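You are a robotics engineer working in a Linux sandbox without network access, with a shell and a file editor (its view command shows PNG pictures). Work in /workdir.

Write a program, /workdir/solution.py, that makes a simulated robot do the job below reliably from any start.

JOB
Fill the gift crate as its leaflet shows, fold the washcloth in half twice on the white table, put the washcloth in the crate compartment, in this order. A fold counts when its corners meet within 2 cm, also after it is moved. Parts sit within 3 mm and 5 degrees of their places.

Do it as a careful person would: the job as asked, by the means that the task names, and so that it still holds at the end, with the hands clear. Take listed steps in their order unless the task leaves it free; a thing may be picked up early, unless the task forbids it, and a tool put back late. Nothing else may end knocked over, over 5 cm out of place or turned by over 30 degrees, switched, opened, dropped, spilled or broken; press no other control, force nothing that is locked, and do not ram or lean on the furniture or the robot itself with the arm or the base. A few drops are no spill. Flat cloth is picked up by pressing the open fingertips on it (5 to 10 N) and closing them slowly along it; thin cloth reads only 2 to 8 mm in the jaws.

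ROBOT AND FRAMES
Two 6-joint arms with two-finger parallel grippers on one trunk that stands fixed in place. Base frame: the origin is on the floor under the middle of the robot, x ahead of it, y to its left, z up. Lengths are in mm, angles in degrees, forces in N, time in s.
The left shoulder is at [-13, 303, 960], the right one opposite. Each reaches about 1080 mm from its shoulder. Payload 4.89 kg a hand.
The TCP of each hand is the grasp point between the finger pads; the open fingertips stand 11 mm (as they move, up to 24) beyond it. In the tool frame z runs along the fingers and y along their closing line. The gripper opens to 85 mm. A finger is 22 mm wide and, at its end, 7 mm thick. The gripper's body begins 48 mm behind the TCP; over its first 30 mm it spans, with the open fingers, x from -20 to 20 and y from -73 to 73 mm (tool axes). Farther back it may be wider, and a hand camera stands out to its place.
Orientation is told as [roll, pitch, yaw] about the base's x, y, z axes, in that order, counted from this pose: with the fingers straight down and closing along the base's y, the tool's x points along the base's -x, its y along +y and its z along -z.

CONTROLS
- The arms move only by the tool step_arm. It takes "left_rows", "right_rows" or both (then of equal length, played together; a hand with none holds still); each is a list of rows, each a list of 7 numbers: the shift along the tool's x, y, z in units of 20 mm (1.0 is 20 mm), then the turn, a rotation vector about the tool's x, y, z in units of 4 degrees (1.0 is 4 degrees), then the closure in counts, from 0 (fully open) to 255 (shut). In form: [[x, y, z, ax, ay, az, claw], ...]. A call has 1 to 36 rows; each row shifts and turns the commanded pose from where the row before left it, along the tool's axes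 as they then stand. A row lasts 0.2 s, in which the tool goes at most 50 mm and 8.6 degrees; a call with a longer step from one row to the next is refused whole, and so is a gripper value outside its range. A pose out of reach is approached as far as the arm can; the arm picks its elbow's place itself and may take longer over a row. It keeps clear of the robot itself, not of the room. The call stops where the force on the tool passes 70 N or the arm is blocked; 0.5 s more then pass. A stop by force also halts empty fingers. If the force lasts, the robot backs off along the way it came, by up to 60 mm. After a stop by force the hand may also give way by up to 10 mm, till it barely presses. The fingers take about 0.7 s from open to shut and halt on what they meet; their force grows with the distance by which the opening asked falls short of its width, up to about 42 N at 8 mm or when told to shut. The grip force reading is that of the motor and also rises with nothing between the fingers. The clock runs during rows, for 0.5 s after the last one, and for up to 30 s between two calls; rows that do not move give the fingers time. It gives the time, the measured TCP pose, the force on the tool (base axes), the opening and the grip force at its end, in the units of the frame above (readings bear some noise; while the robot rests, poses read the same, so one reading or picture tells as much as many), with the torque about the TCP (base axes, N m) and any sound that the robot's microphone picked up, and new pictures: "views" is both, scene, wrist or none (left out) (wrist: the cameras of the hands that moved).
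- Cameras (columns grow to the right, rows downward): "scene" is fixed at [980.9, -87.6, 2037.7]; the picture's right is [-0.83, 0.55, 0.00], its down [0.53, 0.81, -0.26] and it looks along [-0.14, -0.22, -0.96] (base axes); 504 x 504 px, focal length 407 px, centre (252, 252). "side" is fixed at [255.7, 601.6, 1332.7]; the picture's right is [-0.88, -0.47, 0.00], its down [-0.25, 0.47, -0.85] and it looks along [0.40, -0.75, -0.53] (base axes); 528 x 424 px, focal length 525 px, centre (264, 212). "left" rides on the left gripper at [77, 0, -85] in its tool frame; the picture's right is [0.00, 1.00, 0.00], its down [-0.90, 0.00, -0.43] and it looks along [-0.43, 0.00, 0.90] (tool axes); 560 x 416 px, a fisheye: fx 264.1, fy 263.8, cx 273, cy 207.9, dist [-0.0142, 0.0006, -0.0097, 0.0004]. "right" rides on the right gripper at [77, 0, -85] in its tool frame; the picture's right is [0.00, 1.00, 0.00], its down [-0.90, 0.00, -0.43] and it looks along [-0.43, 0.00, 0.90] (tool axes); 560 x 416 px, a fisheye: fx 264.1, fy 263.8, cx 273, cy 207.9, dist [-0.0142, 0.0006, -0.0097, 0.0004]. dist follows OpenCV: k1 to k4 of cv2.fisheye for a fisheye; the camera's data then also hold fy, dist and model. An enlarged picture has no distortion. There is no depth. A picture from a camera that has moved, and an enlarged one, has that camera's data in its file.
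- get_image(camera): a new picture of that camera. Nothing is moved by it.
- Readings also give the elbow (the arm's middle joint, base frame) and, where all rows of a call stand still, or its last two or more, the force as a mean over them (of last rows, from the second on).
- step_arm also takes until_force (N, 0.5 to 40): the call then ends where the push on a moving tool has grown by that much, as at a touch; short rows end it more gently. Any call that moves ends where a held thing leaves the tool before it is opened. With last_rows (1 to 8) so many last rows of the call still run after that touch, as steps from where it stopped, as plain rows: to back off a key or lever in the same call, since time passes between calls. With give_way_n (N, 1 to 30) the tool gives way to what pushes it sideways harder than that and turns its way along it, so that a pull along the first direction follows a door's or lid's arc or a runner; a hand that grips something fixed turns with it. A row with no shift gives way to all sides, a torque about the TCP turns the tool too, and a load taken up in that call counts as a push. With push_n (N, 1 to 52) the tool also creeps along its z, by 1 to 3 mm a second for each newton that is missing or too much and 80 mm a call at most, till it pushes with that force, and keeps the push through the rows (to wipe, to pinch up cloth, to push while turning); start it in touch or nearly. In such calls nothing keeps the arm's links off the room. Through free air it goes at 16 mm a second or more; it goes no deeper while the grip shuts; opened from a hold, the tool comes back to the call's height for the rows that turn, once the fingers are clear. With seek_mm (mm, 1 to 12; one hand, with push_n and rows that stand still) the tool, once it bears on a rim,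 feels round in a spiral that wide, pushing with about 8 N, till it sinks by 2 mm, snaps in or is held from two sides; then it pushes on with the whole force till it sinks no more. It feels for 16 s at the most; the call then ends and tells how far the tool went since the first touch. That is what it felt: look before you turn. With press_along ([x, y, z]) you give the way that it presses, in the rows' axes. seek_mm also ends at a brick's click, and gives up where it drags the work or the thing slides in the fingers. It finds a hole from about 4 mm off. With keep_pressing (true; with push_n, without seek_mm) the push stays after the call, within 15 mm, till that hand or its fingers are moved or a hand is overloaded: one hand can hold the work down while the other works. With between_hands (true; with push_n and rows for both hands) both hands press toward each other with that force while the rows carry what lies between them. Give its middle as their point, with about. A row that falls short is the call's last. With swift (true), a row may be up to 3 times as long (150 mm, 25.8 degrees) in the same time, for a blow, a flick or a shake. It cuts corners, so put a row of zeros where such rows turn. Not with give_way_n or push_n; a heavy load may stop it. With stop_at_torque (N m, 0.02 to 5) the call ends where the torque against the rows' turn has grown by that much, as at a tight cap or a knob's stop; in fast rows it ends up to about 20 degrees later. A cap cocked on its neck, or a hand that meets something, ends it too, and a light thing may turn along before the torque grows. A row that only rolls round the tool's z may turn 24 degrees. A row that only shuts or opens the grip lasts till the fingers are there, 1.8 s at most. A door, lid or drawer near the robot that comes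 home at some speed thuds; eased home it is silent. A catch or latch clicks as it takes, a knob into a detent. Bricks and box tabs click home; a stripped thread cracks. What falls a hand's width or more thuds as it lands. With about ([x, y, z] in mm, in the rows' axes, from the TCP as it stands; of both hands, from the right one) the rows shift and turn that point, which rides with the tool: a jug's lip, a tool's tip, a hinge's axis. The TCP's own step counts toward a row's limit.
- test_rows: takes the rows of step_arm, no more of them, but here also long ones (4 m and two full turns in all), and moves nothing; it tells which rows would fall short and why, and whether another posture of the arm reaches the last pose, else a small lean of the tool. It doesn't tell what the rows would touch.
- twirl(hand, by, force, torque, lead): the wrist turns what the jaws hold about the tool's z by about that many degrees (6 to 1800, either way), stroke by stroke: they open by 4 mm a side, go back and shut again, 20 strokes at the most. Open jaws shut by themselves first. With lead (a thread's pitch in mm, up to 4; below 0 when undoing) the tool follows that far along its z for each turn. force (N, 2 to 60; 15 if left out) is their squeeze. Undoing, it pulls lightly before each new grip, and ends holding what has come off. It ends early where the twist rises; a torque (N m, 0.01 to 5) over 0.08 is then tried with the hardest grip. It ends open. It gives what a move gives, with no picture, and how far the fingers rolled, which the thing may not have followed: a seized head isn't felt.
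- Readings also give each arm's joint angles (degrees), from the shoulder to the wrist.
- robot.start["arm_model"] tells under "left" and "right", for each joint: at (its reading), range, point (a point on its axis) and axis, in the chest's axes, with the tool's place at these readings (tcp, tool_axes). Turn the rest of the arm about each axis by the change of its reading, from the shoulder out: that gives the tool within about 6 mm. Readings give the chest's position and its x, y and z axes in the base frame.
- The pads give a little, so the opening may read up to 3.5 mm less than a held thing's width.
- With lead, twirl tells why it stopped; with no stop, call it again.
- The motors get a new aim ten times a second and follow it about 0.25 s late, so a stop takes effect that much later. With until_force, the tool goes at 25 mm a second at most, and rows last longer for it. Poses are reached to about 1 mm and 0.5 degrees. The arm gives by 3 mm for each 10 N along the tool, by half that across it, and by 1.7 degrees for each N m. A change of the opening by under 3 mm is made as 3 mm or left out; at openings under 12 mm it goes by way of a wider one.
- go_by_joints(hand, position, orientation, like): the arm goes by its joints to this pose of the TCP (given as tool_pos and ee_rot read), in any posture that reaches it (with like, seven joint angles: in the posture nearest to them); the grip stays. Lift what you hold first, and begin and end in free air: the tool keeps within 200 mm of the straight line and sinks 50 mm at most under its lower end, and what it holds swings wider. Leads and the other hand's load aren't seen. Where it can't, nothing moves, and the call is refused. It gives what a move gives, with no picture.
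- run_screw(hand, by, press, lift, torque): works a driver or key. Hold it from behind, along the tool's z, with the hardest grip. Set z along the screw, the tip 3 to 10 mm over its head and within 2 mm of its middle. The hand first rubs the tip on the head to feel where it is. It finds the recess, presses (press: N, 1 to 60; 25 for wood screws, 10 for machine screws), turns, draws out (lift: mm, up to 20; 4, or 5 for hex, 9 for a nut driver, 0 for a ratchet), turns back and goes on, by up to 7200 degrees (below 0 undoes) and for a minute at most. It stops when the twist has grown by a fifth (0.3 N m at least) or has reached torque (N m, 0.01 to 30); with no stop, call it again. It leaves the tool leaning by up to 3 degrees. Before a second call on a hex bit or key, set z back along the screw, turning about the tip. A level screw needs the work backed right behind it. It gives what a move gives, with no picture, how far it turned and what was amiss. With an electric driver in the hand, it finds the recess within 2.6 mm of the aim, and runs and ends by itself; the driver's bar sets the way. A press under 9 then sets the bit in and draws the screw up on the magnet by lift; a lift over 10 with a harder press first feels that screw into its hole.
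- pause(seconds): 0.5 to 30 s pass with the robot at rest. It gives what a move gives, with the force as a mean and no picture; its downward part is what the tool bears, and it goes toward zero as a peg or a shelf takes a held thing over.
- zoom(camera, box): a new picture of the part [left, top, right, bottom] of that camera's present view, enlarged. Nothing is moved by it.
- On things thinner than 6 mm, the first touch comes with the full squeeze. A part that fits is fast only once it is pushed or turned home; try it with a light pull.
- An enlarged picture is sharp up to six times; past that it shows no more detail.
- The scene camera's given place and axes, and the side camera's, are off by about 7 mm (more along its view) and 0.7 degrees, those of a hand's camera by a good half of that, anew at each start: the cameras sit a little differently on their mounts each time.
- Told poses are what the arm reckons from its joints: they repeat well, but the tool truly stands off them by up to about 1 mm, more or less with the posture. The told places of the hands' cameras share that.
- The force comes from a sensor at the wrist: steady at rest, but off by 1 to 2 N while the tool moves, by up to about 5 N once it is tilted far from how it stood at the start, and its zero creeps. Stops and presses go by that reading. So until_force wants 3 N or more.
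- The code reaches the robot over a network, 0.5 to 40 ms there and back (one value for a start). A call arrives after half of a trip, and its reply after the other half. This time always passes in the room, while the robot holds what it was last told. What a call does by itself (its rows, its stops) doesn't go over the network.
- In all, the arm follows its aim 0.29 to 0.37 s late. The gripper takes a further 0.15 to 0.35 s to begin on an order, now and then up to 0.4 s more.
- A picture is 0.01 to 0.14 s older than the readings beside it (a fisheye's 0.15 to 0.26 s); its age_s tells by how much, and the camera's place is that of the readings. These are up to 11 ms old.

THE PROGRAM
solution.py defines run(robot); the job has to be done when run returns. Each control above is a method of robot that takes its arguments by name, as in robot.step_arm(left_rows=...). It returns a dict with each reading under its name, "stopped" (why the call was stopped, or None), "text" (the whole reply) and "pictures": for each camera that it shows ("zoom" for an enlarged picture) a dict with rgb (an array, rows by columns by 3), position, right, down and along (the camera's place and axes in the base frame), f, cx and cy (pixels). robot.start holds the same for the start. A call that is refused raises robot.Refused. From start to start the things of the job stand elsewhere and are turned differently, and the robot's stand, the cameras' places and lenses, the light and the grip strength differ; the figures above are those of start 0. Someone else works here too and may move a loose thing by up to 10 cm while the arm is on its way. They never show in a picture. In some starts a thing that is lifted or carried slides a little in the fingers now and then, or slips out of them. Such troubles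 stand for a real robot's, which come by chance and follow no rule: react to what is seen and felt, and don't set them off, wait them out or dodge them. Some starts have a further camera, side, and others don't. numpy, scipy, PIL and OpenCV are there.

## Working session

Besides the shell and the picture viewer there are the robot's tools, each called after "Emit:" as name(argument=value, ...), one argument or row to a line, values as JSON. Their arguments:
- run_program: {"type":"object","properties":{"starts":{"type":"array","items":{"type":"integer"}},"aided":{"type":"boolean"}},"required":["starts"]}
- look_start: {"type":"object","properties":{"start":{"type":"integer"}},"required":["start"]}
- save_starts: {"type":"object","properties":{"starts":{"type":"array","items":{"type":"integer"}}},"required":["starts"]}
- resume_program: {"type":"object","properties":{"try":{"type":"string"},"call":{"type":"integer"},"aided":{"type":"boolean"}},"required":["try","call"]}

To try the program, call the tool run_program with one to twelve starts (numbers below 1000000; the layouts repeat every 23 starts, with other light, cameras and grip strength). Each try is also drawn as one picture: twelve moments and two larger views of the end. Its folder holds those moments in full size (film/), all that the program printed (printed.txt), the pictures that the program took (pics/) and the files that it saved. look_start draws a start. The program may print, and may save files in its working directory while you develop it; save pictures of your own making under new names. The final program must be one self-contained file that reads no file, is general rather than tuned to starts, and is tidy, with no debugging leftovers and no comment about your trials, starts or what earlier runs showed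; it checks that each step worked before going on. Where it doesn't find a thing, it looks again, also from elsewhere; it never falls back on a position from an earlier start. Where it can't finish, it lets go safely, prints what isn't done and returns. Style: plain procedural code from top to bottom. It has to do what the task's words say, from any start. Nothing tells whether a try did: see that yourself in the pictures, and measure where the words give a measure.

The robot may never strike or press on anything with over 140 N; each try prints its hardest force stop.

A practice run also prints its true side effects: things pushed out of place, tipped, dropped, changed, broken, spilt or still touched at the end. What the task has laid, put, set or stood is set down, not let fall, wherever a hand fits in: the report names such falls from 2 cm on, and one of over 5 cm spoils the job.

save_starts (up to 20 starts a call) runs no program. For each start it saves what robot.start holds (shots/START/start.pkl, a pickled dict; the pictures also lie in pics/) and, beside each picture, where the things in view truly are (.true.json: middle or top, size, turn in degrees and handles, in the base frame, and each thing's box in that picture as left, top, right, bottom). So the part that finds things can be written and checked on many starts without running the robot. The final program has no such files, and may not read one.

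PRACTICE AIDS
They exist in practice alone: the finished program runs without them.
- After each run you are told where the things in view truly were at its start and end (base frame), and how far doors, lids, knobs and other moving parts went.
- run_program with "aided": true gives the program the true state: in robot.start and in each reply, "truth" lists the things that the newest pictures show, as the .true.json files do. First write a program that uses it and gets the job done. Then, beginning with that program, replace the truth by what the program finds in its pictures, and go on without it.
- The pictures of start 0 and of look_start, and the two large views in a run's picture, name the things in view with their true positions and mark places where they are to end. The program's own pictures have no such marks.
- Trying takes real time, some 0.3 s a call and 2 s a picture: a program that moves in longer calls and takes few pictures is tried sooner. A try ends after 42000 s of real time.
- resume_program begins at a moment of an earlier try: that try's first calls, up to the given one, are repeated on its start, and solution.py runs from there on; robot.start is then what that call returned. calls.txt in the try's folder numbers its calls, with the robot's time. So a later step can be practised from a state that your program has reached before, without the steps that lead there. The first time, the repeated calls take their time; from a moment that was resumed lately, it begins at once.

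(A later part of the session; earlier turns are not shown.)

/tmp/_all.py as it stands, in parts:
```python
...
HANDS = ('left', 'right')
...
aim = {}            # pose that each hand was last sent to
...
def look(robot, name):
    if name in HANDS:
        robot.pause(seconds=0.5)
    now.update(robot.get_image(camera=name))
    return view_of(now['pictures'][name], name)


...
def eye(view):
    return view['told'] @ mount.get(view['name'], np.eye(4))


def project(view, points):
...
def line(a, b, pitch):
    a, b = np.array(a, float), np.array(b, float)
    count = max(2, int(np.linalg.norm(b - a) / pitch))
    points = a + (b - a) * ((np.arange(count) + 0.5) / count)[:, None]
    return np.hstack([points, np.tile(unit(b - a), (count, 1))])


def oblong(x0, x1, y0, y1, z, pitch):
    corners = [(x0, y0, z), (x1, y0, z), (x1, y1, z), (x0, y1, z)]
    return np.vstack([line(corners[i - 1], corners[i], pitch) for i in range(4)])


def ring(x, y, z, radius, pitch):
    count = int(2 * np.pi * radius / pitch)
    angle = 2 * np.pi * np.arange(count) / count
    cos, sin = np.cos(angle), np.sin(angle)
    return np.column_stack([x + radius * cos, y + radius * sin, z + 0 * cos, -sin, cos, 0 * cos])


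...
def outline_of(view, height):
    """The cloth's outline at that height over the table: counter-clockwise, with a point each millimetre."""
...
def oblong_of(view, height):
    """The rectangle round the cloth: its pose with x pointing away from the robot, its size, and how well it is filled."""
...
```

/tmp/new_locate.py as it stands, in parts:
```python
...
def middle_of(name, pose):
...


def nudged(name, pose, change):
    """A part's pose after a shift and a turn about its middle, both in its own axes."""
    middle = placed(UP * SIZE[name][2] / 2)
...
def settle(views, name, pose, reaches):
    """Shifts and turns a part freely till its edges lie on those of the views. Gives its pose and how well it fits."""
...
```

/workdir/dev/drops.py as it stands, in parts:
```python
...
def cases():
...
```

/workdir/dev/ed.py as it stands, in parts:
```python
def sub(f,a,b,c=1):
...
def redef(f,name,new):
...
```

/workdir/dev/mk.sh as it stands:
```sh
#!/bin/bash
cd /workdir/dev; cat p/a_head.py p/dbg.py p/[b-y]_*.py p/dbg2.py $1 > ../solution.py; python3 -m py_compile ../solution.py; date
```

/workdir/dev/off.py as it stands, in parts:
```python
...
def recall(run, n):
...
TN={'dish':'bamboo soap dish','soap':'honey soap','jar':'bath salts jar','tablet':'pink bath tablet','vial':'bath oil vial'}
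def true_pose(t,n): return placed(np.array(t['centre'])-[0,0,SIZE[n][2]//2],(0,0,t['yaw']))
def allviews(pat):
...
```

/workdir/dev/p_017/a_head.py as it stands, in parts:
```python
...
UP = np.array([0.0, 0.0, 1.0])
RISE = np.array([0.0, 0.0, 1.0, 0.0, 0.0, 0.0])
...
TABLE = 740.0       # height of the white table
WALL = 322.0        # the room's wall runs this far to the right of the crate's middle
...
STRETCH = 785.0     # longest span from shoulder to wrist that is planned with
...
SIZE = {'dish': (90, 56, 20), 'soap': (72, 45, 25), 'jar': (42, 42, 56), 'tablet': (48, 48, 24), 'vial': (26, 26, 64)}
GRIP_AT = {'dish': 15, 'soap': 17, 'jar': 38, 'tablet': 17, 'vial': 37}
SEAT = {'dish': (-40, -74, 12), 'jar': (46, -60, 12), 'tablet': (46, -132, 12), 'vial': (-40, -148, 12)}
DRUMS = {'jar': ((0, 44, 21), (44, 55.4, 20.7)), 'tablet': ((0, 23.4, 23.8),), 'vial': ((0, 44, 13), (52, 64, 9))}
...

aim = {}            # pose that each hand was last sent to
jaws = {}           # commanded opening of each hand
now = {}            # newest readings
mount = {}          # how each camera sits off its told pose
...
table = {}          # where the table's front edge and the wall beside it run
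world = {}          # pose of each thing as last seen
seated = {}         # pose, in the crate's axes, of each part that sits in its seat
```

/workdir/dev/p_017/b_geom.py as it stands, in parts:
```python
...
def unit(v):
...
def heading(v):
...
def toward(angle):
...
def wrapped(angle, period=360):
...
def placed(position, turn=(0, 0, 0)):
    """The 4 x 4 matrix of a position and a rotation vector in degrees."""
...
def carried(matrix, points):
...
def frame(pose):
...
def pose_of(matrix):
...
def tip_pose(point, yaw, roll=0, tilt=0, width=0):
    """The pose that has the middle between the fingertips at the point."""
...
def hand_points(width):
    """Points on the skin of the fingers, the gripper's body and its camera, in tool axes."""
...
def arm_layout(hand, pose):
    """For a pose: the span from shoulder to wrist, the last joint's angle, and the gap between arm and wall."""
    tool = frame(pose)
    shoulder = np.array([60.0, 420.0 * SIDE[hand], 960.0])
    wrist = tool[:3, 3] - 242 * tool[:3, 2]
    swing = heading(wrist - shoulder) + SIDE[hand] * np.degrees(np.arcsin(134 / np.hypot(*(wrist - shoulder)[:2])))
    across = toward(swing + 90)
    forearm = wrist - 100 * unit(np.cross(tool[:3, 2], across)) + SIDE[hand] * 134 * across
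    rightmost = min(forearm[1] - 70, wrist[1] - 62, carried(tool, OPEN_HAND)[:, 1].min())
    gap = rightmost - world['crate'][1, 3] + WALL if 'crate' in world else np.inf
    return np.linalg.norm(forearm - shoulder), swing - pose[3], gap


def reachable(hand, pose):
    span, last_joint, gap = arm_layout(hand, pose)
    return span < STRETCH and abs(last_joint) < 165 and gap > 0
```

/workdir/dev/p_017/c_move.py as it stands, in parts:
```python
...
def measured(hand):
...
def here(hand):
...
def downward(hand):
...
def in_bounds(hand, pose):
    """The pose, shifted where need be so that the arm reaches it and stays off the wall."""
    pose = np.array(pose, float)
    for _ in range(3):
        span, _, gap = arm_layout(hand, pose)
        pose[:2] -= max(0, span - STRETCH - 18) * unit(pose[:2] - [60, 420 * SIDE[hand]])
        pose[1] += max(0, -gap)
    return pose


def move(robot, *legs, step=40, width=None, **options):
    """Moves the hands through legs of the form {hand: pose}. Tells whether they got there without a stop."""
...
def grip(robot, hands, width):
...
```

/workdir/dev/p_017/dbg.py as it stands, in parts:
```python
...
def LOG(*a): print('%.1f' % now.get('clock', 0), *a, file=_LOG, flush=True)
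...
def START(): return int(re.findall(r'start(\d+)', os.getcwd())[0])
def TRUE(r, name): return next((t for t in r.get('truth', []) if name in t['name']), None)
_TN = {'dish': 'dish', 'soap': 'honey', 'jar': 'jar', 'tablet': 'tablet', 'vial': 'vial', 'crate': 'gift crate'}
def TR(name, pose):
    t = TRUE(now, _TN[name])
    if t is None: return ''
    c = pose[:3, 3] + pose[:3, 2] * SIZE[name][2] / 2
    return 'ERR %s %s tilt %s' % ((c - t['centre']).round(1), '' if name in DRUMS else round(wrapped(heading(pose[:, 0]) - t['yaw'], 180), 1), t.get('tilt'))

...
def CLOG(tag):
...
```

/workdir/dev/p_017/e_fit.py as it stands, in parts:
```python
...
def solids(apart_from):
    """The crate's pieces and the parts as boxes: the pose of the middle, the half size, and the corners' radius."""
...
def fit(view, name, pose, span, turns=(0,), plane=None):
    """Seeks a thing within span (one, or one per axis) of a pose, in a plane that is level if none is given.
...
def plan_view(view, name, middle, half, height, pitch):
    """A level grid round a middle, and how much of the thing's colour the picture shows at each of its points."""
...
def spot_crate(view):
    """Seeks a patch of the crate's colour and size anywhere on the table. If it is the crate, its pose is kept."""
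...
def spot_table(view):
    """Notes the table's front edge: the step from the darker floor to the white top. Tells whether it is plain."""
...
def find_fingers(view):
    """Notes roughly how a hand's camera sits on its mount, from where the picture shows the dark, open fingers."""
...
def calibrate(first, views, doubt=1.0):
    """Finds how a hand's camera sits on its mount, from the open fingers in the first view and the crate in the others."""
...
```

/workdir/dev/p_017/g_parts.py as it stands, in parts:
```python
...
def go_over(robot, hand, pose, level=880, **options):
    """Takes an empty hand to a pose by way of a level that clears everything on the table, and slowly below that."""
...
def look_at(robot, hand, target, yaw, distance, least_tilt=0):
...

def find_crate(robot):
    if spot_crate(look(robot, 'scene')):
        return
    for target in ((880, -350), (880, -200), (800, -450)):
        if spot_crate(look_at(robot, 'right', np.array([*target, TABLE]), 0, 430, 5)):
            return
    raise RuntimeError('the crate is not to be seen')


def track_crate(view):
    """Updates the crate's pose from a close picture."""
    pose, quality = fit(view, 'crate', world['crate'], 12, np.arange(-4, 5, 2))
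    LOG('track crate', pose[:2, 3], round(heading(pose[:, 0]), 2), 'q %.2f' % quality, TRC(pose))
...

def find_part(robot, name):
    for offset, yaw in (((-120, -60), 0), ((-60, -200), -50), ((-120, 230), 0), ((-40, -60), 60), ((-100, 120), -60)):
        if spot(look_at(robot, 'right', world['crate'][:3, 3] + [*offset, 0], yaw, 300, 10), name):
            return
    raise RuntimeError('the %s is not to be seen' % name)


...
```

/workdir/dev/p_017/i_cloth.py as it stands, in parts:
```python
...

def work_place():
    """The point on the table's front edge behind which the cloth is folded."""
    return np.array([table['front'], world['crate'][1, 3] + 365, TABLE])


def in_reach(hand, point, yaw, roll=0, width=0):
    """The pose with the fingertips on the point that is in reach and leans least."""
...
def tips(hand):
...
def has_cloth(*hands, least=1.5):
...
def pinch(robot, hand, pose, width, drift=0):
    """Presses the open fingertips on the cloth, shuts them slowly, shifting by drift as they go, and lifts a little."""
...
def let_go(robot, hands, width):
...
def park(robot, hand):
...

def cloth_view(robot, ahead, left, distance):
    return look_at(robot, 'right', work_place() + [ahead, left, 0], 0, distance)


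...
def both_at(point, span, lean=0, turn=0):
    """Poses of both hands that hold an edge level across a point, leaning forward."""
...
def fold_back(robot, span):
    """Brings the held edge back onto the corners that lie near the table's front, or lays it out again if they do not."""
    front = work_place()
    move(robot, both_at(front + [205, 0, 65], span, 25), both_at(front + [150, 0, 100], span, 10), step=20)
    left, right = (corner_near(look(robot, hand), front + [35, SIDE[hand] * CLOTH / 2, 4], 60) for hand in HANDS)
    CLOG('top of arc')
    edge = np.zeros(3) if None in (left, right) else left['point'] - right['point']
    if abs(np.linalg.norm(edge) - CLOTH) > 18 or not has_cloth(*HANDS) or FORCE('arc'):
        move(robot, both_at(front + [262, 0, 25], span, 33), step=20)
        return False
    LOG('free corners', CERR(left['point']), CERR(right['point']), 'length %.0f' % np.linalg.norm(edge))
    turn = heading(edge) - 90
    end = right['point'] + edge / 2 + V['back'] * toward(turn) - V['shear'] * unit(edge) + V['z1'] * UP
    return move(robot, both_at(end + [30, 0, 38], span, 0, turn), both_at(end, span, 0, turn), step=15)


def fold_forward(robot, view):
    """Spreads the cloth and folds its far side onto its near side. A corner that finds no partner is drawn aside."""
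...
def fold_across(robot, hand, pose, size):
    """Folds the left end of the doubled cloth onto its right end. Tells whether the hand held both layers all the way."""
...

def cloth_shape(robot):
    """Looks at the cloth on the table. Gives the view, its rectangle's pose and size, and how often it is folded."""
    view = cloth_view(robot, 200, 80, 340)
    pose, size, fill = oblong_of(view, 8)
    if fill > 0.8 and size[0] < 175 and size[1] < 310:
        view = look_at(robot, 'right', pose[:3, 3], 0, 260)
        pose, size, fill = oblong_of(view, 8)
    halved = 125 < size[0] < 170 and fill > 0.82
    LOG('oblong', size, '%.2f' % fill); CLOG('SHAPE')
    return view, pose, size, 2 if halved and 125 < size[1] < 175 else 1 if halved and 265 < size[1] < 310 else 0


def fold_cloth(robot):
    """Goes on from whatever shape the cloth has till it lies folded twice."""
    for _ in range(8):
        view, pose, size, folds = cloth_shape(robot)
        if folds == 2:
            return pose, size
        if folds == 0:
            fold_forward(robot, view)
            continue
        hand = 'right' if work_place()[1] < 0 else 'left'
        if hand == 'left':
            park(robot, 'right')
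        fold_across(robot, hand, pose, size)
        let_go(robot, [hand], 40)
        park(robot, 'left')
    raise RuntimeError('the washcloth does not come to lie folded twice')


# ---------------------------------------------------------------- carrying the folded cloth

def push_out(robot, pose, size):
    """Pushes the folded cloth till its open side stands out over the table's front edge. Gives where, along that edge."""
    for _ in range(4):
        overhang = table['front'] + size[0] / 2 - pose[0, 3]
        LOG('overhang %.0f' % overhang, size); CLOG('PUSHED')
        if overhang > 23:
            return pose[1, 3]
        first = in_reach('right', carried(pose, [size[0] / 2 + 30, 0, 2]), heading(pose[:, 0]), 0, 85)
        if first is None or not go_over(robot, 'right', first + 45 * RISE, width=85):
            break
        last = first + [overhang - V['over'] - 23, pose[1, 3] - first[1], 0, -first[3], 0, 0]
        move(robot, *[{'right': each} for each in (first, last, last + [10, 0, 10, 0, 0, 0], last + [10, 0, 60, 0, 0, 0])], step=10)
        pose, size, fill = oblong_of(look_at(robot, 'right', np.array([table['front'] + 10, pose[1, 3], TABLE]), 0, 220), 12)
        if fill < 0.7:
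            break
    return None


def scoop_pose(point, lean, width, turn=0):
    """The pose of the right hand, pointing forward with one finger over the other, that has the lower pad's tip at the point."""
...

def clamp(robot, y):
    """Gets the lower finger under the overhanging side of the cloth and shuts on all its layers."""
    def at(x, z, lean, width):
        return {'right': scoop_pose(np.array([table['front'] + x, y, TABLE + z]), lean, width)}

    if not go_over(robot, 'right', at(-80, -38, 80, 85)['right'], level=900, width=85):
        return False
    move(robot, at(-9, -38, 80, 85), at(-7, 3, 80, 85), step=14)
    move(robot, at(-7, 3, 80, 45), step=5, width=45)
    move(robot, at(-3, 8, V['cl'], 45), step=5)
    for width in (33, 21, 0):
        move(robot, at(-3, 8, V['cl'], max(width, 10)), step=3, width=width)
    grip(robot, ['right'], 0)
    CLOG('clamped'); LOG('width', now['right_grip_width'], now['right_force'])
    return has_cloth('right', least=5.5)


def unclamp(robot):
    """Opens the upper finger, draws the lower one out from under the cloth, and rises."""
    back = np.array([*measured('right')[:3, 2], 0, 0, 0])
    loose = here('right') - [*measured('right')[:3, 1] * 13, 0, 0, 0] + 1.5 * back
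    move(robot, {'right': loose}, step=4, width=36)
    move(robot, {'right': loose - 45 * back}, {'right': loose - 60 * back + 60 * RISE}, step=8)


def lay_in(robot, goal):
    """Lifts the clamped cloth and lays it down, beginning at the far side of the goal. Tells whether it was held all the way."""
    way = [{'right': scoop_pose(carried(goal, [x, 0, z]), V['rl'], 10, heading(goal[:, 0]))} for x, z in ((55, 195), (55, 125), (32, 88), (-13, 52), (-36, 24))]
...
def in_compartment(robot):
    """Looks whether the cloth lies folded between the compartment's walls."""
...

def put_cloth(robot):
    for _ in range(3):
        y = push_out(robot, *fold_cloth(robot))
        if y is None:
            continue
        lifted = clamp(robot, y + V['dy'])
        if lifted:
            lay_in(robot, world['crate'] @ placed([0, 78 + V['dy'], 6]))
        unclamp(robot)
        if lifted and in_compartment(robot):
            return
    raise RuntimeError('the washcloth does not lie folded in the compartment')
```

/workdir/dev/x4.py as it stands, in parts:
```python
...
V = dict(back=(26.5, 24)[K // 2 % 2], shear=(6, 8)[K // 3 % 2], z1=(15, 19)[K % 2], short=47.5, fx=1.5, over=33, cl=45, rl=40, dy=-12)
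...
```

```bash
cd /workdir/dev; python3 - <<'E'
from ed import *
s=open('/tmp/new_locate.py').read()
open('p/ee_tmp','w').write(s)
f='p/ee_tmp'
redef(f,'likeness','''
def likeness(view, name, pose):
    """How well a part at that pose explains the view's patch of colour, and how little but cap and label show beside it."""
    def disc(z, radius):
        return ring(0, 0, z, radius, 4)[:, :3]

    body, cap, foot = 1, 2, 3
    pieces = {body: body_points(name)}
    if name in ('jar', 'vial'):
        (_, shoulder, radius), (neck, top, cap_radius) = DRUMS[name]
        height = carried(np.linalg.inv(pose), eye(view)[:3, 3])[2]
        pieces = {body: np.vstack([disc(0, radius), disc(shoulder, radius), disc(neck, 7)]), cap: np.vstack([disc(neck, cap_radius), disc(top, cap_radius)])}
        if height < neck:
            pieces = {cap: pieces[cap], body: pieces[body], **({foot: disc(0, radius)} if height < 0 else {})}
    drawn = np.zeros(view['patch'].shape, np.uint8)
    for number, piece in pieces.items():
        cv2.fillConvexPoly(drawn, cv2.convexHull(np.int32(project(view, carried(pose, piece)).round())), number)
    colour, plain, drawn = view['patch'][drawn > 0], view['strength'][drawn > 0] < 0.12, drawn[drawn > 0]
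    explained = colour[drawn != cap].sum()
    return explained / (view['patch'].sum() + 1) * (explained + 0.8 * plain[drawn != foot].sum() * (cap in pieces)) / (len(drawn) + 1)
''')
sub(f,"    chance, upright = np.random.default_rng(0), placed(middle - UP * SIZE[name][2] / 2)\n","    upright = placed(middle - UP * SIZE[name][2] / 2)\n")
sub(f,"    return settle(views, name, guesses[0], (2, 2))","    pose, quality = settle(views, name, guesses[0], (2, 2))\n    return levelled(name, pose), quality")
sub(f,"def locate(",'''def levelled(name, pose):
    """The same solid with handier axes: foot down if both ends are alike, y level if round, upright if nearly so."""
    if name not in ('jar', 'vial') and pose[2, 2] < 0:
        pose = nudged(name, pose, (0, 0, 0, 180, 0, 0))
    if name in DRUMS:
        pose = nudged(name, pose, (0, 0, 0, 0, 0, heading(pose[2])))
    if pose[2, 2] > 0 and np.hypot(*pose[2, :2]) * max(SIZE[name][0], 40) < 4.5:
        pose = placed(middle_of(name, pose) - UP * SIZE[name][2] / 2, UP * heading(pose[:, 0]))
        pose[2, 3] = pose[2, 3] if pose[2, 3] > TABLE + 3.5 else TABLE
    return pose


def locate(''')
open('p/e_fit.py','a').write('\n'+open(f).read())
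import os; os.remove(f)
sub('p/a_head.py',"\naim = {} ","\nchance = np.random.default_rng(0)\naim = {} ")
# arm layout
sub('p/b_geom.py','''"""For a pose: the span from shoulder to wrist, the last joint's angle, and the gap between arm and wall."""''','''"""For a pose: the span from shoulder to wrist, the last joint's angle, the gap to the wall, and the forearm's end."""''')
sub('p/b_geom.py',"swing - pose[3], gap\n","swing - pose[3], gap, forearm\n")
redef('p/b_geom.py','reachable','''
def reachable(hand, pose):
    span, last_joint, gap, forearm = arm_layout(hand, pose)
    off_table = forearm[2] > TABLE + 110 or forearm[0] < table['front'] - 60
    return span < STRETCH and abs(last_joint) < 165 and gap > 0 and off_table
''')
sub('p/c_move.py',"span, _, gap = arm","span, _, gap, _ = arm")
E
cat > p/f_plan.py <<'E'

# ---------------------------------------------------------------- planning

def clearance(points, apart_from=None):
    """The least distance from the points to the table, the crate, the leaflet behind it and the parts."""
    offset = points - world['crate'][:3, 3]
    gaps = [offset[:, 2].min(), (125 + 0.5 * offset[:, 2] - offset[:, 0]).min()]
    for middle, half, rounding in solids(apart_from):
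        beyond = np.abs(carried(np.linalg.inv(middle), points)) - half + rounding * (1 - UP)
        flat = np.linalg.norm(np.maximum(beyond[:, :2], 0), axis=1) + np.minimum(beyond[:, :2].max(1), 0) - rounding
        gaps.append(np.where((flat > 0) & (beyond[:, 2] > 0), np.hypot(flat, beyond[:, 2]), np.maximum(flat, beyond[:, 2])).min())
    return min(gaps)


def body_points(name):
    """Points round a part's foot, middle and top, in its own axes."""
    x, y, height = SIZE[name]
    rims = [ring(0, 0, z, x / 2, 8) if name in DRUMS else oblong(-x / 2, x / 2, -y / 2, y / 2, z, 5) for z in (0, height / 2, height)]
    return np.vstack(rims)[:, :3]


def upright(name):
    return world[name][2, 2] > 0.9999


def grip_width(name, spin):
    return SIZE[name][1 if spin % 180 == 0 else 0]


def grasp(name, spin, tilt, shallow):
    """The tool's frame in the part's axes: turned by spin about the part's upright, and tilted about the closing line."""
    lean = np.radians(abs(tilt))
    beyond = np.clip((GRIP_AT[name] - 9.5 - 11 * np.sin(lean)) / np.cos(lean), 2, 13) if abs(tilt) <= 60 else 13
    matrix = frame(tip_pose(UP * GRIP_AT[name], spin, 0, tilt, grip_width(name, spin)))
    return matrix @ placed(UP * max(beyond - shallow, -1))


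def room_for(name, tool, width):
    """How well the right hand fits at a place: its clearance, or below zero where it cannot go."""
    if tool[2, 2] > -0.48 or abs(tool[2, 1]) > 0.5:
        return -1.0
    pose = pose_of(tool)
    if not reachable('right', pose) or not reachable('right', pose + 60 * RISE):
        return -1.0
    return min(clearance(carried(tool, hand_points(min(width, 85))), name), 9) - 0.004 * abs(pose[3])


def best_grasp(name, goals, shallow):
    """The best way to take a part and set it at one of the goals: the tool's frame at both ends, and the grip's width."""
    def merit(tool, width, least):
        room = room_for(name, tool, width)
        lean, roll = np.degrees(np.arccos(min(1, -tool[2, 2]))), np.degrees(np.arcsin(abs(tool[2, 1])))
        return room - 0.05 * lean - 0.002 * max(0, lean - 30) ** 2 - 0.15 * roll - 0.05 * width if room > least else -np.inf

    best, plan = -np.inf, None
    for spins in [range(0, 360, 15)] if name in DRUMS else [(0, 180), (90, 270)][:1 + (name == 'soap')]:
        width = grip_width(name, spins[0])
        for tilt in range(-150, 151, 15):
            takes = [world[name] @ grasp(name, spin, tilt, shallow) for spin in spins]
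            take = max(takes, key=lambda tool: merit(tool, width + 16, 2.5))
            if merit(take, width + 16, 2.5) > -np.inf:
                leave = max(goals @ grasp(name, spins[0], tilt, shallow), key=lambda tool: merit(tool, width + 7, 1))
                score = merit(take, width + 16, 2.5) + merit(leave, width + 7, 1)
                if score > best:
                    best, plan = score, (take, leave, width)
    return plan


def seat_of(name):
    if name == 'soap':
        return world['crate'] @ seated['dish'] @ placed(UP * 14)
    return world['crate'] @ placed(SEAT[name], (0, 0, 90))


def free_spot(name):
    """A place in front of the crate with the most room round it."""
    spots = [placed(world['crate'][:3, 3] + [-170, y, 0]) for y in range(-60, 260, 20)]
    return max(spots, key=lambda spot: clearance(carried(spot, ring(0, 0, 19, 45, 10)[:, :3]), name) + clearance(carried(spot, [60 * UP]), name))


def turned(pose, step):
    return np.array([pose @ placed((0, 0, 0), UP * yaw) for yaw in range(0, 360, step)])


def plan_for(name):
    """A grasp that takes the part to its seat; else one that stands it in the open; else one that lays it there.

    Gives the tool's frame at both ends, the grip's width, and whether it ends in the seat.
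    """
    plan = upright(name) and best_grasp(name, turned(seat_of(name), 15 if name in DRUMS else 180), 0)
    if plan:
        return *plan, True
    spot = free_spot(name)
    choices = [turned(spot, 15)]
    if name in DRUMS and not upright(name):
        choices.append(np.vstack([turned(spot, 180) @ placed(UP * SIZE[name][0] / 2, (0, side, 0)) for side in (-90, 90)]))
    for goals in choices:
        for shallow in (0, 5, 10, 15):
            plan = best_grasp(name, goals, shallow)
            if plan:
                return *plan, False
    return None


def clear_of(tool, distance):
    """The pose that far up from the tool's frame, along the faces of its fingers."""
    return pose_of(placed(distance * unit(UP - tool[2, 1] * tool[:3, 1])) @ tool)


def way_between(name, held, start, end):
    """Legs that take a held part from over the start to over the end: low, but clear of everything."""
    points = np.vstack([carried(held, body_points(name)), hand_points(SIZE[name][1])])
    way = np.array([in_bounds('right', start + share * (end - start)) for share in np.linspace(0, 1, 25)])
    for pose in way:
        pose[2] -= carried(frame(pose), points)[:, 2].min() - TABLE - 15
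        while clearance(carried(frame(pose), points), name) < 12 and pose[2] < TABLE + 220:
            pose[2] += 3
    way[-1, 2] = max(way[-1, 2], end[2] + 30)
    way[:, 2] = maximum_filter1d(way[:, 2], 5)
    return [{'right': pose} for pose in way]
E
python3 - <<'E'
from ed import *
f='p/g_parts.py'
s=open(f).read()
s=s[:s.index('def find_part(')]+'''def find_part(robot, name, expected):
    """Looks at a part from three sides and notes how it lies. If it is not near the expected pose, looks all round."""
    world.pop(name, None)
    for outlook in (None, (-120, -60, 0), (-120, 230, 0), (-60, -200, -50), (0, 0, 0), (-40, -60, 60), (-100, 120, -60)):
        if outlook is not None:
            view = look_at(robot, 'right', world['crate'][:3, 3] + [*outlook[:2], 0], outlook[2], 300, 10)
            expected = patch_of(view, name)
        if expected is None:
            continue
        middle = middle_of(name, expected)
        views = [look_at(robot, 'right', middle, yaw + chance.uniform(-8, 8), 230, tilt) for yaw, tilt in ((-42, 20), (0, 0), (42, 20))]
        if np.all(np.abs(carried(np.linalg.inv(world['crate']), middle)[:2]) < (110, 190)) and not track_crate(views[1]):
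            find_crate(robot)
        pose, quality = locate(views, name, expected)
        LOG('located', name, middle_of(name, pose), 'lean %.0f' % np.degrees(np.arccos(pose[2, 2])), 'q %.2f' % quality, TR(name, pose))
        if quality > 0.55:
            world[name] = pose
            return
    raise RuntimeError('the %s is not to be seen' % name)


def survey(robot):
    """Finds the crate and the table's edge, calibrates the hands' cameras, and notes where the parts stand."""
    go_over(robot, 'left', np.array([480, 220, 1080, 0, 0, 0]))
    for _ in range(3):
        views = [find_crate(robot)]
        views += [look_at(robot, 'right', world['crate'][:3, 3] + [-35, -60, 20], yaw, 260) for yaw in (80, -80)]
        quality = calibrate(views[0], views)
        LOG('calibrated', quality, mount['right'][:3, 3], world['crate'][:2, 3], heading(world['crate'][:, 0]))
        if quality > 0.65 and any(spot_table(look_at(robot, 'right', world['crate'][:3, 3] + [-150, y, 0], 0, 330)) for y in (250, 330)):
            break
    else:
        raise RuntimeError('the crate and the table cannot be measured')
    for name in SIZE:
        if not any(spot(view, name) for view in views):
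            find_part(robot, name, None)


# ---------------------------------------------------------------- filling the crate

def drag_clear(robot, name):
    """Draws a part that the fingers do not fit round into the open, with the shut fingertips on its top. Gives its new pose."""
    start, middle = world[name], middle_of(name, world[name])
    top = middle + UP * (min(SIZE[name] / (2 * np.abs(start[2, :3]) + 1e-6)) - 6 * (name == 'dish'))
    outline = middle + (carried(start, body_points(name)) - middle) * 0.9 + 5 * UP

    def room(way):
        front, right = (outline + way).min(0)[:2] - [table['front'] + 15, world['crate'][1, 3] - WALL + 15]
        return min(front, right, *(clearance(outline + share * way, name) for share in (0.25, 0.5, 0.75, 1)))

    def serves(way):
        world[name] = placed(way) @ start
        return plan_for(name) is not None

    ways = [length * toward(angle) for length in (25, 50, 80, 120) for angle in range(0, 360, 30)]
    ways.sort(key=lambda way: 0.05 * (way[0] / 2 + np.linalg.norm(way)) - min(room(way), 5))
    way = next((way for way in ways if room(way) > 0 and serves(way)), ways[0])
    poses = [tip_pose(top + 3 * UP, yaw, 0, tilt) for tilt in (0, 15, 30) for yaw in range(-90, 91, 15)]
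    pose = max(poses, key=lambda pose: room_for(name, frame(pose), 0) - 0.05 * pose[5])
    LOG('DRAG', name, way, pose)
    if go_over(robot, 'right', pose + 60 * RISE, width=0):
        move(robot, {'right': pose - 10 * RISE}, step=4, until_force=3)
        move(robot, {'right': here('right') + [*way, 0, 0, 0]}, step=5, push_n=6, press_along=downward('right'))
    move(robot, {'right': here('right') + 60 * RISE}, step=20)
    return placed(way) @ start


def holds(width):
    return -5 < now['right_grip_width'] - width < 3 and jaws['right'] < width


def take(robot, name, tool, width):
    """Looks at the part from just over it and grips it. Gives its pose in the tool's axes, or None if it is not held."""
    expected = world[name]
    hover = 40 + carried(expected, body_points(name))[:, 2].max() - carried(expected, UP * GRIP_AT[name])[2]
    if not go_over(robot, 'right', clear_of(tool, hover), width=min(width + 16, 85)):
        return None
    turns = (0,) if name in DRUMS and upright(name) else np.arange(-9, 10, 3)
    pose, quality = fit(look(robot, 'right'), name, expected, 14 if upright(name) else 4, turns, placed(middle_of(name, expected)))
    LOG('close', name, pose[:3, 3], round(heading(pose[:, 0]), 1), 'q %.2f' % quality, TR(name, pose))
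    tool = pose @ np.linalg.inv(expected) @ tool
    if quality < 0.45 or room_for(name, tool, width + 16) < 1:
        return None
    move(robot, {'right': clear_of(tool, hover)})
    if move(robot, {'right': pose_of(tool)}, step=5, until_force=6):
        move(robot, {'right': pose_of(tool)})
    if np.linalg.norm(here('right')[:3] - tool[:3, 3]) > 4:
        return None
    grip(robot, ['right'], width - 9)
    return np.linalg.inv(tool) @ pose if holds(width) else None


def lower(robot, pose):
    """Lowers the right hand till what it holds bears on something. Gives how far over the pose that is."""
    if move(robot, {'right': pose + 18 * RISE}, step=5, until_force=5):
        move(robot, {'right': pose + 15 * RISE})
        move(robot, {'right': pose - 4 * RISE}, step=1.5, until_force=3)
    LOG('lowered, above %.1f' % (here('right')[2] - pose[2]))
    return here('right')[2] - pose[2]


def feel_in(robot, pose, idle):
    """Slides a part that bears on the rim in a widening spiral under a light push, till it sinks."""
    rim = here('right')[2]
    for turns in np.arange(0, 4, 0.5):
        level = here('right')[2]
        spiral = [pose[:3] + (0.8 + each) * toward(360 * each) for each in turns + np.arange(0.1, 0.55, 0.1)]
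        move(robot, *[{'right': np.array([x, y, level, *pose[3:]])} for x, y, _ in spiral], step=0.7,
             push_n=max(1, 5 + idle), press_along=downward('right'))
        if here('right')[2] < rim - 4 or now['stopped']:
            break
    LOG('FELT', turns, 'above %.1f' % (here('right')[2] - pose[2]))


def carry(robot, name, held, goal, width, to_seat):
    """Carries the held part till the tool is at the goal, and lets it bear there. After a stop, lowers it where it is."""
    goal = np.linalg.inv(world['crate']) @ goal
    arrived = move(robot, *way_between(name, held, here('right'), pose_of(world['crate'] @ goal)), step=22)
    if not holds(width):
        return
    if not arrived:
        move(robot, {'right': here('right') - 90 * RISE}, step=3, until_force=4)
        return
    if to_seat:
        track_crate(look(robot, 'right'))
    pose, idle = pose_of(world['crate'] @ goal), now['right_force'][2]
    if lower(robot, pose) > 2.5 and to_seat and holds(width):
        feel_in(robot, pose, idle)


def shift_part(robot, name):
    """Moves a part once: to its seat, or to where it can be taken better. Gives the pose at which it should be now."""
    plan = plan_for(name)
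    LOG('PLAN', name, plan and (pose_of(plan[0]), pose_of(plan[1]), *plan[2:]))
    if plan is None:
        return drag_clear(robot, name)
    tool, goal, width, to_seat = plan
    expected, held = world[name], take(robot, name, tool, width)
    if held is not None:
        carry(robot, name, held, goal, width, to_seat)
        expected = measured('right') @ held
    grip(robot, ['right'], min(max(width + 7, jaws['right']), 85))
    move(robot, {'right': clear_of(measured('right'), 45)}, step=15)
    return expected


def in_seat(name):
    """Tells whether the part, as last seen, sits down in its seat, and notes it if so."""
    off = np.linalg.inv(seat_of(name)) @ world[name]
    turn = 0 if name in DRUMS else wrapped(heading(off[:, 0]), 180)
    seated.pop(name, None)
    if upright(name) and np.hypot(*off[:2, 3]) < 4 and off[2, 3] < 4 and abs(turn) < 4:
        seated[name] = np.linalg.inv(world['crate']) @ seat_of(name) @ placed([*np.clip(off[:2, 3], -1, 1), 0], UP * turn)
        world[name] = world['crate'] @ seated[name]
        LOG('SEATED', name, off[:3, 3], round(turn, 1))
    return name in seated


def put_part(robot, name):
    """Shifts a part till it is seen in its seat. Gives how many shifts that took."""
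    for shifts in range(10):
        if in_seat(name):
            return shifts
        find_part(robot, name, shift_part(robot, name))
    raise RuntimeError('the %s does not go into its place' % name)


def fill_crate(robot):
    """Puts the parts in. Where one gave trouble, those put in before it are looked at again; the dish is under the soap."""
    for count, name in enumerate(SIZE):
        if put_part(robot, name) > 1:
            for other in list(SIZE)[1:count]:
                find_part(robot, other, world[other])
                put_part(robot, other)
'''
open(f,'w').write(s)
redef(f,'find_crate','''
def find_crate(robot):
    """Finds the crate roughly from afar, then with the right hand's camera from over it. Gives that view."""
    for outlook in (None, (880, -350), (880, -200), (800, -450)):
        if spot_crate(look(robot, 'scene') if outlook is None else look_at(robot, 'right', np.array([*outlook, TABLE]), 0, 430, 5)):
            view = look_at(robot, 'right', world['crate'][:3, 3] + [-50, 0, 0], 0, 380, 5)
            if 'right' not in mount:
                find_fingers(view)
            if spot_crate(view):
                return view
    raise RuntimeError('the crate is not to be seen')
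''')
f='p/e_fit.py'
redef(f,'spot','''
def patch_of(view, name):
    """A part's pose on the table as guessed from the fullest patch of its colour and size, or None."""
    radius = 0.6 * SIZE[name][0]
    grid, share = plan_view(view, name, world['crate'][:3, 3] + [-60, 110, 0], (200, 450), min(SIZE[name][2], 40) / 2, 3)
    density = cv2.GaussianBlur(share, (0, 0), radius / 6)
    middle = grid.reshape(-1, 3)[density.argmax(), :2]
    for _ in range(4):
        points = grid[(share > 0.3) & (np.linalg.norm(grid[..., :2] - middle, axis=2) < 1.15 * radius), :2]
        if len(points) < 3 or density.max() < 0.03:
            return None
        middle = points.mean(0)
    return placed([*middle, TABLE], UP * heading(np.linalg.eigh(np.cov(points.T))[1][:, 1]))


def spot(view, name):
    """Seeks a part that stands on the table. If it is seen, its pose is kept."""
    pose = patch_of(view, name)
    if pose is None:
        return False
    pose, quality = fit(view, name, pose, *((26, (0,)) if name in DRUMS else (12, np.arange(-15, 16, 3))))
    LOG('spot', name, view['name'], pose[:3, 3], round(heading(pose[:, 0]), 1), 'q %.2f' % quality)
    if quality > 0.45:
        world[name] = pose
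    return quality > 0.45
''')
redef(f,'densest','')
sub('p/dbg.py',"np.array(t['centre'])" if False else "return 'ERR %s %s tilt %s'","return 'ERR %s %s tilt %s'")
E
grep -h " spot " ../runs/01[367]*/log.txt | sed 's/.* q //' | sort | cut -c1-3 | uniq -c
```

```text
      2 0.1
     16 0.2
     17 0.3
      2 0.4
      5 0.5
     17 0.6
     46 0.7
     41 0.8
     73 0.9
     19 1.0
```

```bash
cd /workdir/dev; python3 - <<'E'
from ed import *
sub('p/g_parts.py'," and jaws['right'] < width","")
f='p/i_cloth.py'
redef(f,'work_place','''
def work_place():
    """The point on the table's front edge behind which the cloth is folded."""
    return np.array([table['front'], max(world['crate'][1, 3] + 365, -60), TABLE])
''')
redef(f,'cloth_view','''
def calibrate_left(robot):
    park(robot, 'right')
    for yaw in (-45, -25, -65):
        view = look_at(robot, 'left', world['crate'][:3, 3] + [0, 100, 0], yaw, 350)
        find_fingers(view)
        if calibrate(view, [view], 0.01) > 0.55:
            return park(robot, 'left')
    raise RuntimeError("the left hand's camera cannot be calibrated")
''')
sub(f,"""    return move(robot, both_at(end + [30, 0, 38], span, 0, turn), both_at(end, span, 0, turn), step=15)""",
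"""    return move(robot, both_at(end + [30, 0, 38], span - V['narrow'], 0, turn), both_at(end, span - V['narrow'], 0, turn), step=15)""")
redef(f,'cloth_shape','''
def cloth_shape(robot):
    """Looks at the cloth. Gives the view, its rectangle's pose and size, and how often it is folded."""
    for outlook in ((200, 80), (200, 260), (200, -250), (50, 0)):
        view = look_at(robot, 'right', work_place() + [*(outlook + chance.uniform(-15, 15, 2)), 0], 0, 340)
        pose, size, fill = oblong_of(view, 8)
        if pose is not None:
            break
    else:
        raise RuntimeError('the washcloth is not to be seen')
    if fill > 0.8 and size[0] < 175 and size[1] < 310:
        view = look_at(robot, 'right', pose[:3, 3], 0, 260)
        pose, size, fill = oblong_of(view, 8)
    halved = 125 < size[0] < 170 and fill > 0.82
    LOG('oblong', size, '%.2f' % fill); CLOG('SHAPE')
    return view, pose, size, 2 if halved and 125 < size[1] < 175 else 1 if halved and 265 < size[1] < 310 else 0


def stir(robot, view):
    """Draws the cloth by one of its flanks across the free part of the table, so that other corners come to light."""
    outline = outline_of(view, 10)
    if outline is None:
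        return
    middle = outline.mean(0)
    flanks = sorted(outline[::15], key=lambda point: np.linalg.norm(point - middle) + chance.uniform(0, 30))
    points = [point + 25 * unit(middle - point) for point in flanks if point[0] > table['front'] + 40]
    poses = (in_reach('right', point * (1 - UP) + TABLE * UP, wrapped(heading(point - middle) + 90, 180), 0, 44) for point in points)
    pose = next((pose for pose in poses if pose is not None), None)
    LOG('STIR', pose)
    if pose is None or not go_over(robot, 'right', pose + 100 * RISE, width=44):
        return
    move(robot, {'right': pose}, step=5, until_force=4)
    pinch(robot, 'right', here('right'), 44)
    start, ends = tips('right'), [work_place() + [x, y, 40] for x in (50, 240) for y in (-70, 170)]
    end = max(ends, key=lambda end: np.linalg.norm(end - start) + (end - start) @ unit(start - middle))
    move(robot, {'right': here('right') + 90 * RISE}, {'right': tip_pose(end, pose[3], 0, pose[5])}, step=20)
    let_go(robot, ['right'], 50)
''')
redef(f,'fold_cloth','''
def fold_cloth(robot):
    """Goes on from whatever shape the cloth has till it lies on the table, folded twice."""
    failures = 0
    for _ in range(14):
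        view, pose, size, folds = cloth_shape(robot)
        on_crate = pose is not None and pose[1, 3] < world['crate'][1, 3] + 230
        if on_crate or failures > 1 + folds:
            stir(robot, view)
            failures = 0
        elif folds == 2:
            return pose, size
        else:
            done = fold_again(robot, pose, size) if folds else fold_forward(robot, view)
            failures = 0 if done else failures + 1
    raise RuntimeError('the washcloth does not come to lie folded twice')
''')
sub(f,"def cloth_shape(",'''def fold_again(robot, pose, size):
    hand = 'right' if work_place()[1] < 0 else 'left'
    if hand == 'left':
        park(robot, 'right')
    done = fold_across(robot, hand, pose, size)
    let_go(robot, [hand], 40)
    park(robot, 'left')
    return done


# ---------------------------------------------------------------- folding till it is done

def cloth_shape(''')
redef(f,'push_out','''
def push_out(robot, pose, size):
    """Pushes the folded cloth till its open side stands out over the table's front edge. Tells whether it does."""
    first = in_reach('right', carried(pose, [size[0] / 2 + 30, 0, 2]), heading(pose[:, 0]), 0, 85)
    overhang, travel = table['front'] + size[0] / 2 - pose[0, 3], 23
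    for _ in range(4):
        LOG('overhang %.0f' % overhang, size); CLOG('PUSHED')
        if overhang > 19 or first is None or not go_over(robot, 'right', first + 45 * RISE, width=85):
            break
        travel += V['over'] - overhang
        last = first + [-travel, pose[1, 3] - first[1], 0, -first[3], 0, 0]
        move(robot, *[{'right': each} for each in (first, last, last + [10, 0, 10, 0, 0, 0], last + [10, 0, 60, 0, 0, 0])], step=10)
        outline = outline_of(look_at(robot, 'right', np.array([table['front'] + 10, pose[1, 3], TABLE]), 0, 220), 12)
        if outline is None:
            return False
        overhang = table['front'] - np.min(outline[np.abs(outline[:, 1] - pose[1, 3]) < 30, 0], initial=table['front'])
    return overhang > 19
''')
redef(f,'clamp','''
def clamp(robot, y):
    """Gets the lower finger under the overhanging side of the cloth and shuts on it. Tells whether it has all layers."""
    def at(x, z, lean, width):
        return {'right': scoop_pose(np.array([table['front'] + x, y, TABLE + z]), lean, width)}

    if not go_over(robot, 'right', at(-68, -30, 74, 85)['right'], level=900, width=85):
        return False
    if not move(robot, at(-9, -30, 74, 85), at(-7, 3, 78, 85), step=14):
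        return False
    move(robot, at(-7, 3, 78, 45), step=5, width=45)
    move(robot, at(-3, 8, V['cl'], 45), step=5)
    for width in (33, 21, 0):
        move(robot, at(-3, 8, V['cl'], max(width, 10)), step=3, width=width)
    grip(robot, ['right'], 0)
    CLOG('clamped'); LOG('width', now['right_grip_width'], now['right_force'])
    return has_cloth('right', least=5.5)
''')
redef(f,'unclamp','''
def unclamp(robot):
    """Opens the upper finger, draws the lower one out from under the cloth, and rises."""
    back = np.array([*measured('right')[:3, 2], 0, 0, 0])
    loose = here('right')
    if jaws['right'] == 0:
        loose += 1.5 * back - [*measured('right')[:3, 1] * 13, 0, 0, 0]
        move(robot, {'right': loose}, step=4, width=36)
    move(robot, {'right': loose - 45 * back}, {'right': loose - 60 * back + 60 * RISE}, step=8)
''')
redef(f,'put_cloth','''
def put_cloth(robot):
    for _ in range(3):
        pose, size = fold_cloth(robot)
        if not push_out(robot, pose, size):
            continue
        clamped = clamp(robot, pose[1, 3] + V['dy'])
        if clamped:
            lay_in(robot, world['crate'] @ placed([0, 78 + V['dy'], 6]))
        unclamp(robot)
        if clamped and in_compartment(robot):
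            return
    raise RuntimeError('the washcloth does not lie folded in the compartment')
''')
E
cat > x5.py <<'E'
K = START()
rng = np.random.default_rng(K)
DROPS = {name: rng.uniform(0.45, 1.0) for name in rng.choice(list(SIZE), 2, replace=False, p=[.15, .1, .3, .15, .3])}
_wb = way_between
def way_between(name, held, start, end):
    legs = _wb(name, held, start, end)
    if name in DROPS:
        n = int(DROPS.pop(name) * 25); LOG('FORCED DROP', name, n, legs[n]['right'])
        move(ROBOT[0], *legs[:n], step=22)
        w = now['right_grip_width']; j = jaws['right']
        move(ROBOT[0], legs[n], step=22, width=w + 7); grip(ROBOT[0], ['right'], w + 7)
        now['right_grip_width'] = j; LOG('fell', TRUE(now, _TN[name]))
        return [{'right': here('right')}]
    return legs
_holds = holds
def holds(width): return _holds(width) and jaws['right'] < width - 5
ROBOT = []
def run(robot):
    ROBOT.append(robot); LOG('DROPS', DROPS)
    now.update(robot.start); aim.update({h: pose_of(measured(h)) for h in HANDS}); jaws.update(left=85, right=85)
    try:
        survey(robot)
        fill_crate(robot)
    except RuntimeError as e:
        print('FAILED', e); LOG('FAILED', e)
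E
cat > /tmp/t.py <<'E'
exec(open('/workdir/dev/drops.py').read())
import time
cv2.setNumThreads(1)
def one(c):
    run,name,ns,at,t=c
    views=[recall(run,n) for n in ns]; t0=time.time(); table['front']=world['crate'][0,3]-255
    pose,q=locate(views,name,placed(at[:3]))
    c=middle_of(name,pose); tilt=np.degrees(np.arccos(pose[2,2])); e=c-t['centre']
    t1=time.time()
    order=list(SIZE); 
    for o in order[order.index(name):]: world.pop(o,None); seated.pop(o,None)
    seated['dish']=placed(SEAT['dish'],(0,0,90))
    world[name]=pose
    pl=plan_for(name)
    return f"{run[9:]} {name} q {q:.2f} err {np.abs(e).max():.0f} tilt {tilt:.0f}/{t['tilt']} {t1-t0:.0f}s {time.time()-t1:.0f}s "+(str(pl) if pl is None else f"{pose_of(pl[0])[3:].round()} -> {pose_of(pl[1])[2:].round()} {pl[2:]}")
from multiprocessing import Pool
with Pool(2) as p: R=p.map(one,list(cases()),1)
for r in sorted(R,key=lambda r:r.split()[1]): print(r)
E
time OMP_NUM_THREADS=1 python3 /tmp/t.py
```

```text
25 dish q 0.94 err 0 tilt 0/0 13s 0s [88.  0. -0.] -> [774.  -0.   0.  -0.] (56, False)
26 dish q 0.95 err 1 tilt 0/0 12s 0s [88.  0. -0.] -> [781.  87.   0.  -0.] (56, True)
27 dish q 0.47 err 35 tilt 21/0 12s 0s None
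31 dish q 0.51 err 175 tilt 37/18 12s 0s None
34 dish q 0.88 err 1 tilt 24/24 12s 0s [-90. -24.   0.] -> [769.  -0.   0.  -0.] (56, False)
23 jar q 0.79 err 1 tilt 0/0 12s 0s [ 5.  0. -0.] -> [799.  -2.   0.  -0.] (42, True)
25 jar q 0.76 err 1 tilt 0/0 12s 0s [ 6.  0. -0.] -> [799.  -0.   0.  -0.] (42, True)
26 jar q 0.82 err 1 tilt 180/180 11s 1s [-4.  0. 45.] -> [771.  -0.   0. -45.] (42, False)
27 jar q 0.77 err 1 tilt 89/91 12s 0s None
28 jar q 0.75 err 1 tilt 78/77 11s 0s [18.  0. 27.] -> [774.  -0.   0.  15.] (42, False)
29 jar q 0.81 err 1 tilt 88/89 11s 0s [-59.  15.   2.] -> [775.  -0.   0.  -0.] (42, False)
30 jar q 0.78 err 2 tilt 91/91 11s 0s None
31 jar q 0.77 err 1 tilt 0/0 11s 0s [-55.   0.  -0.] -> [799.   0.   0.  -0.] (42, True)
32 jar q 0.71 err 2 tilt 13/13 11s 0s [ 79.   0. -13.] -> [787.  -0.   0.  -0.] (42, False)
33 jar q 0.74 err 1 tilt 89/90 11s 0s [ 81.   0. -44.] -> [784.  -0.   0.  45.] (42, False)
34 jar q 0.76 err 2 tilt 88/90 11s 0s [3. 0. 2.] -> [770.  -0.   0.  -0.] (42, False)
23 soap q 0.92 err 1 tilt 14/15 11s 0s [-1. -0. 14.] -> [764.  -0.   0.  -0.] (72, False)
24 soap q 0.94 err 1 tilt 5/4 11s 0s [-87.  -5.  -0.] -> [771.  -0.   0.  -0.] (45, False)
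25 soap q 0.94 err 1 tilt 0/0 12s 0s [83.  0. -0.] -> [797.  90.   0.  -0.] (45, True)
26 soap q 0.89 err 1 tilt 90/90 11s 0s None
27 soap q 0.93 err 1 tilt 0/0 11s 0s [89.  0. -0.] -> [797. -89.   0.  -0.] (45, True)
28 soap q 0.92 err 2 tilt 0/0 11s 0s [-7.  0. -0.] -> [790.   1.   0.  -0.] (72, True)
29 soap q 0.95 err 1 tilt 5/3 11s 0s [87.  5. -0.] -> [771.  -0.   0.  -0.] (45, False)
30 soap q 0.93 err 2 tilt 0/0 11s 0s [84.  0. -0.] -> [797. -88.   0.  -0.] (45, True)
31 soap q 0.93 err 0 tilt 0/0 11s 0s [-90.   0.  -0.] -> [797. -90.   0.  -0.] (45, True)
33 soap q 0.93 err 1 tilt 0/0 11s 0s [ 1.  0. -0.] -> [790.   0.   0.  -0.] (72, True)
34 soap q 0.92 err 1 tilt 0/0 11s 0s [ 0.  0. -0.] -> [790.   1.   0.  -0.] (72, True)
23 tablet q 0.93 err 1 tilt 0/0 10s 0s [-53.   0.  15.] -> [784.  28.  -0.  15.] (48, True)
25 tablet q 0.94 err 1 tilt 0/0 11s 0s [21.  0. -0.] -> [782. -30.   0.  -0.] (48, True)
26 tablet q 0.94 err 1 tilt 0/0 11s 0s [-58.   0.  15.] -> [784. -63.   0.  15.] (48, True)
27 tablet q 0.89 err 1 tilt 10/11 11s 0s [-51.  -3.   5.] -> [772.  -0.   0.  15.] (48, False)
28 tablet q 0.83 err 2 tilt 89/94 9s 0s [ 5.  0. 29.] -> [766. 105.   0. -60.] (48, False)
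29 tablet q 0.88 err 0 tilt 0/0 10s 0s [ 3.  0. -0.] -> [782.  29.   0.  -0.] (48, True)
30 tablet q 0.94 err 2 tilt 0/0 11s 0s [-45.   0.  -0.] -> [782. -28.   0.  -0.] (48, True)
31 tablet q 0.93 err 0 tilt 25/155 11s 0s [-85.   0.  25.] -> [770.  -0.   0.  -0.] (48, False)
32 tablet q 0.84 err 1 tilt 88/94 10s 0s [22.  0. 13.] -> [771.  -0.   0.  15.] (48, False)
33 tablet q 0.82 err 2 tilt 85/94 10s 0s [1. 0. 5.] -> [772.  -0.   0.  -0.] (48, False)
34 tablet q 0.93 err 1 tilt 0/180 10s 0s [-29.   0.  15.] -> [784.  16.   0.  15.] (48, True)
23 vial q 0.79 err 0 tilt 0/0 11s 0s [ 7.  0. -0.] -> [799.  73.   0.  -0.] (26, True)
25 vial q 0.73 err 1 tilt 70/69 11s 0s [ 89.   0. -20.] -> [768.  -0.   0.  -0.] (26, False)
26 vial q 0.74 err 1 tilt 90/90 11s 0s [ -2. -15.   0.] -> [777.  -0.   0.  -0.] (26, False)
27 vial q 0.76 err 1 tilt 88/90 11s 0s [19.  0. -2.] -> [768.  -0.   0.  -0.] (26, False)
28 vial q 0.80 err 2 tilt 0/0 10s 0s [-71.   0.  15.] -> [799. -89.   0.  15.] (26, True)
29 vial q 0.68 err 1 tilt 88/90 10s 0s [ -4. -15. -13.] -> [776.  -0.   0. -15.] (26, False)
30 vial q 0.74 err 3 tilt 0/0 11s 0s [54.  0. -0.] -> [799. -73.   0.  -0.] (26, True)
31 vial q 0.70 err 1 tilt 88/90 11s 0s [ 7.  0. 28.] -> [787.  60.   0. -60.] (26, False)
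32 vial q 0.69 err 2 tilt 95/90 11s 0s None
33 vial q 0.52 err 19 tilt 83/96 11s 0s [  3. -15.  23.] -> [789.  60.   0. -60.] (26, False)
34 vial q 0.73 err 1 tilt 0/0 11s 0s [-56.   0.  -0.] -> [799. -74.   0.  -0.] (26, True)
real	4m42.624s
user	9m8.862s
sys	0m1.103s
```

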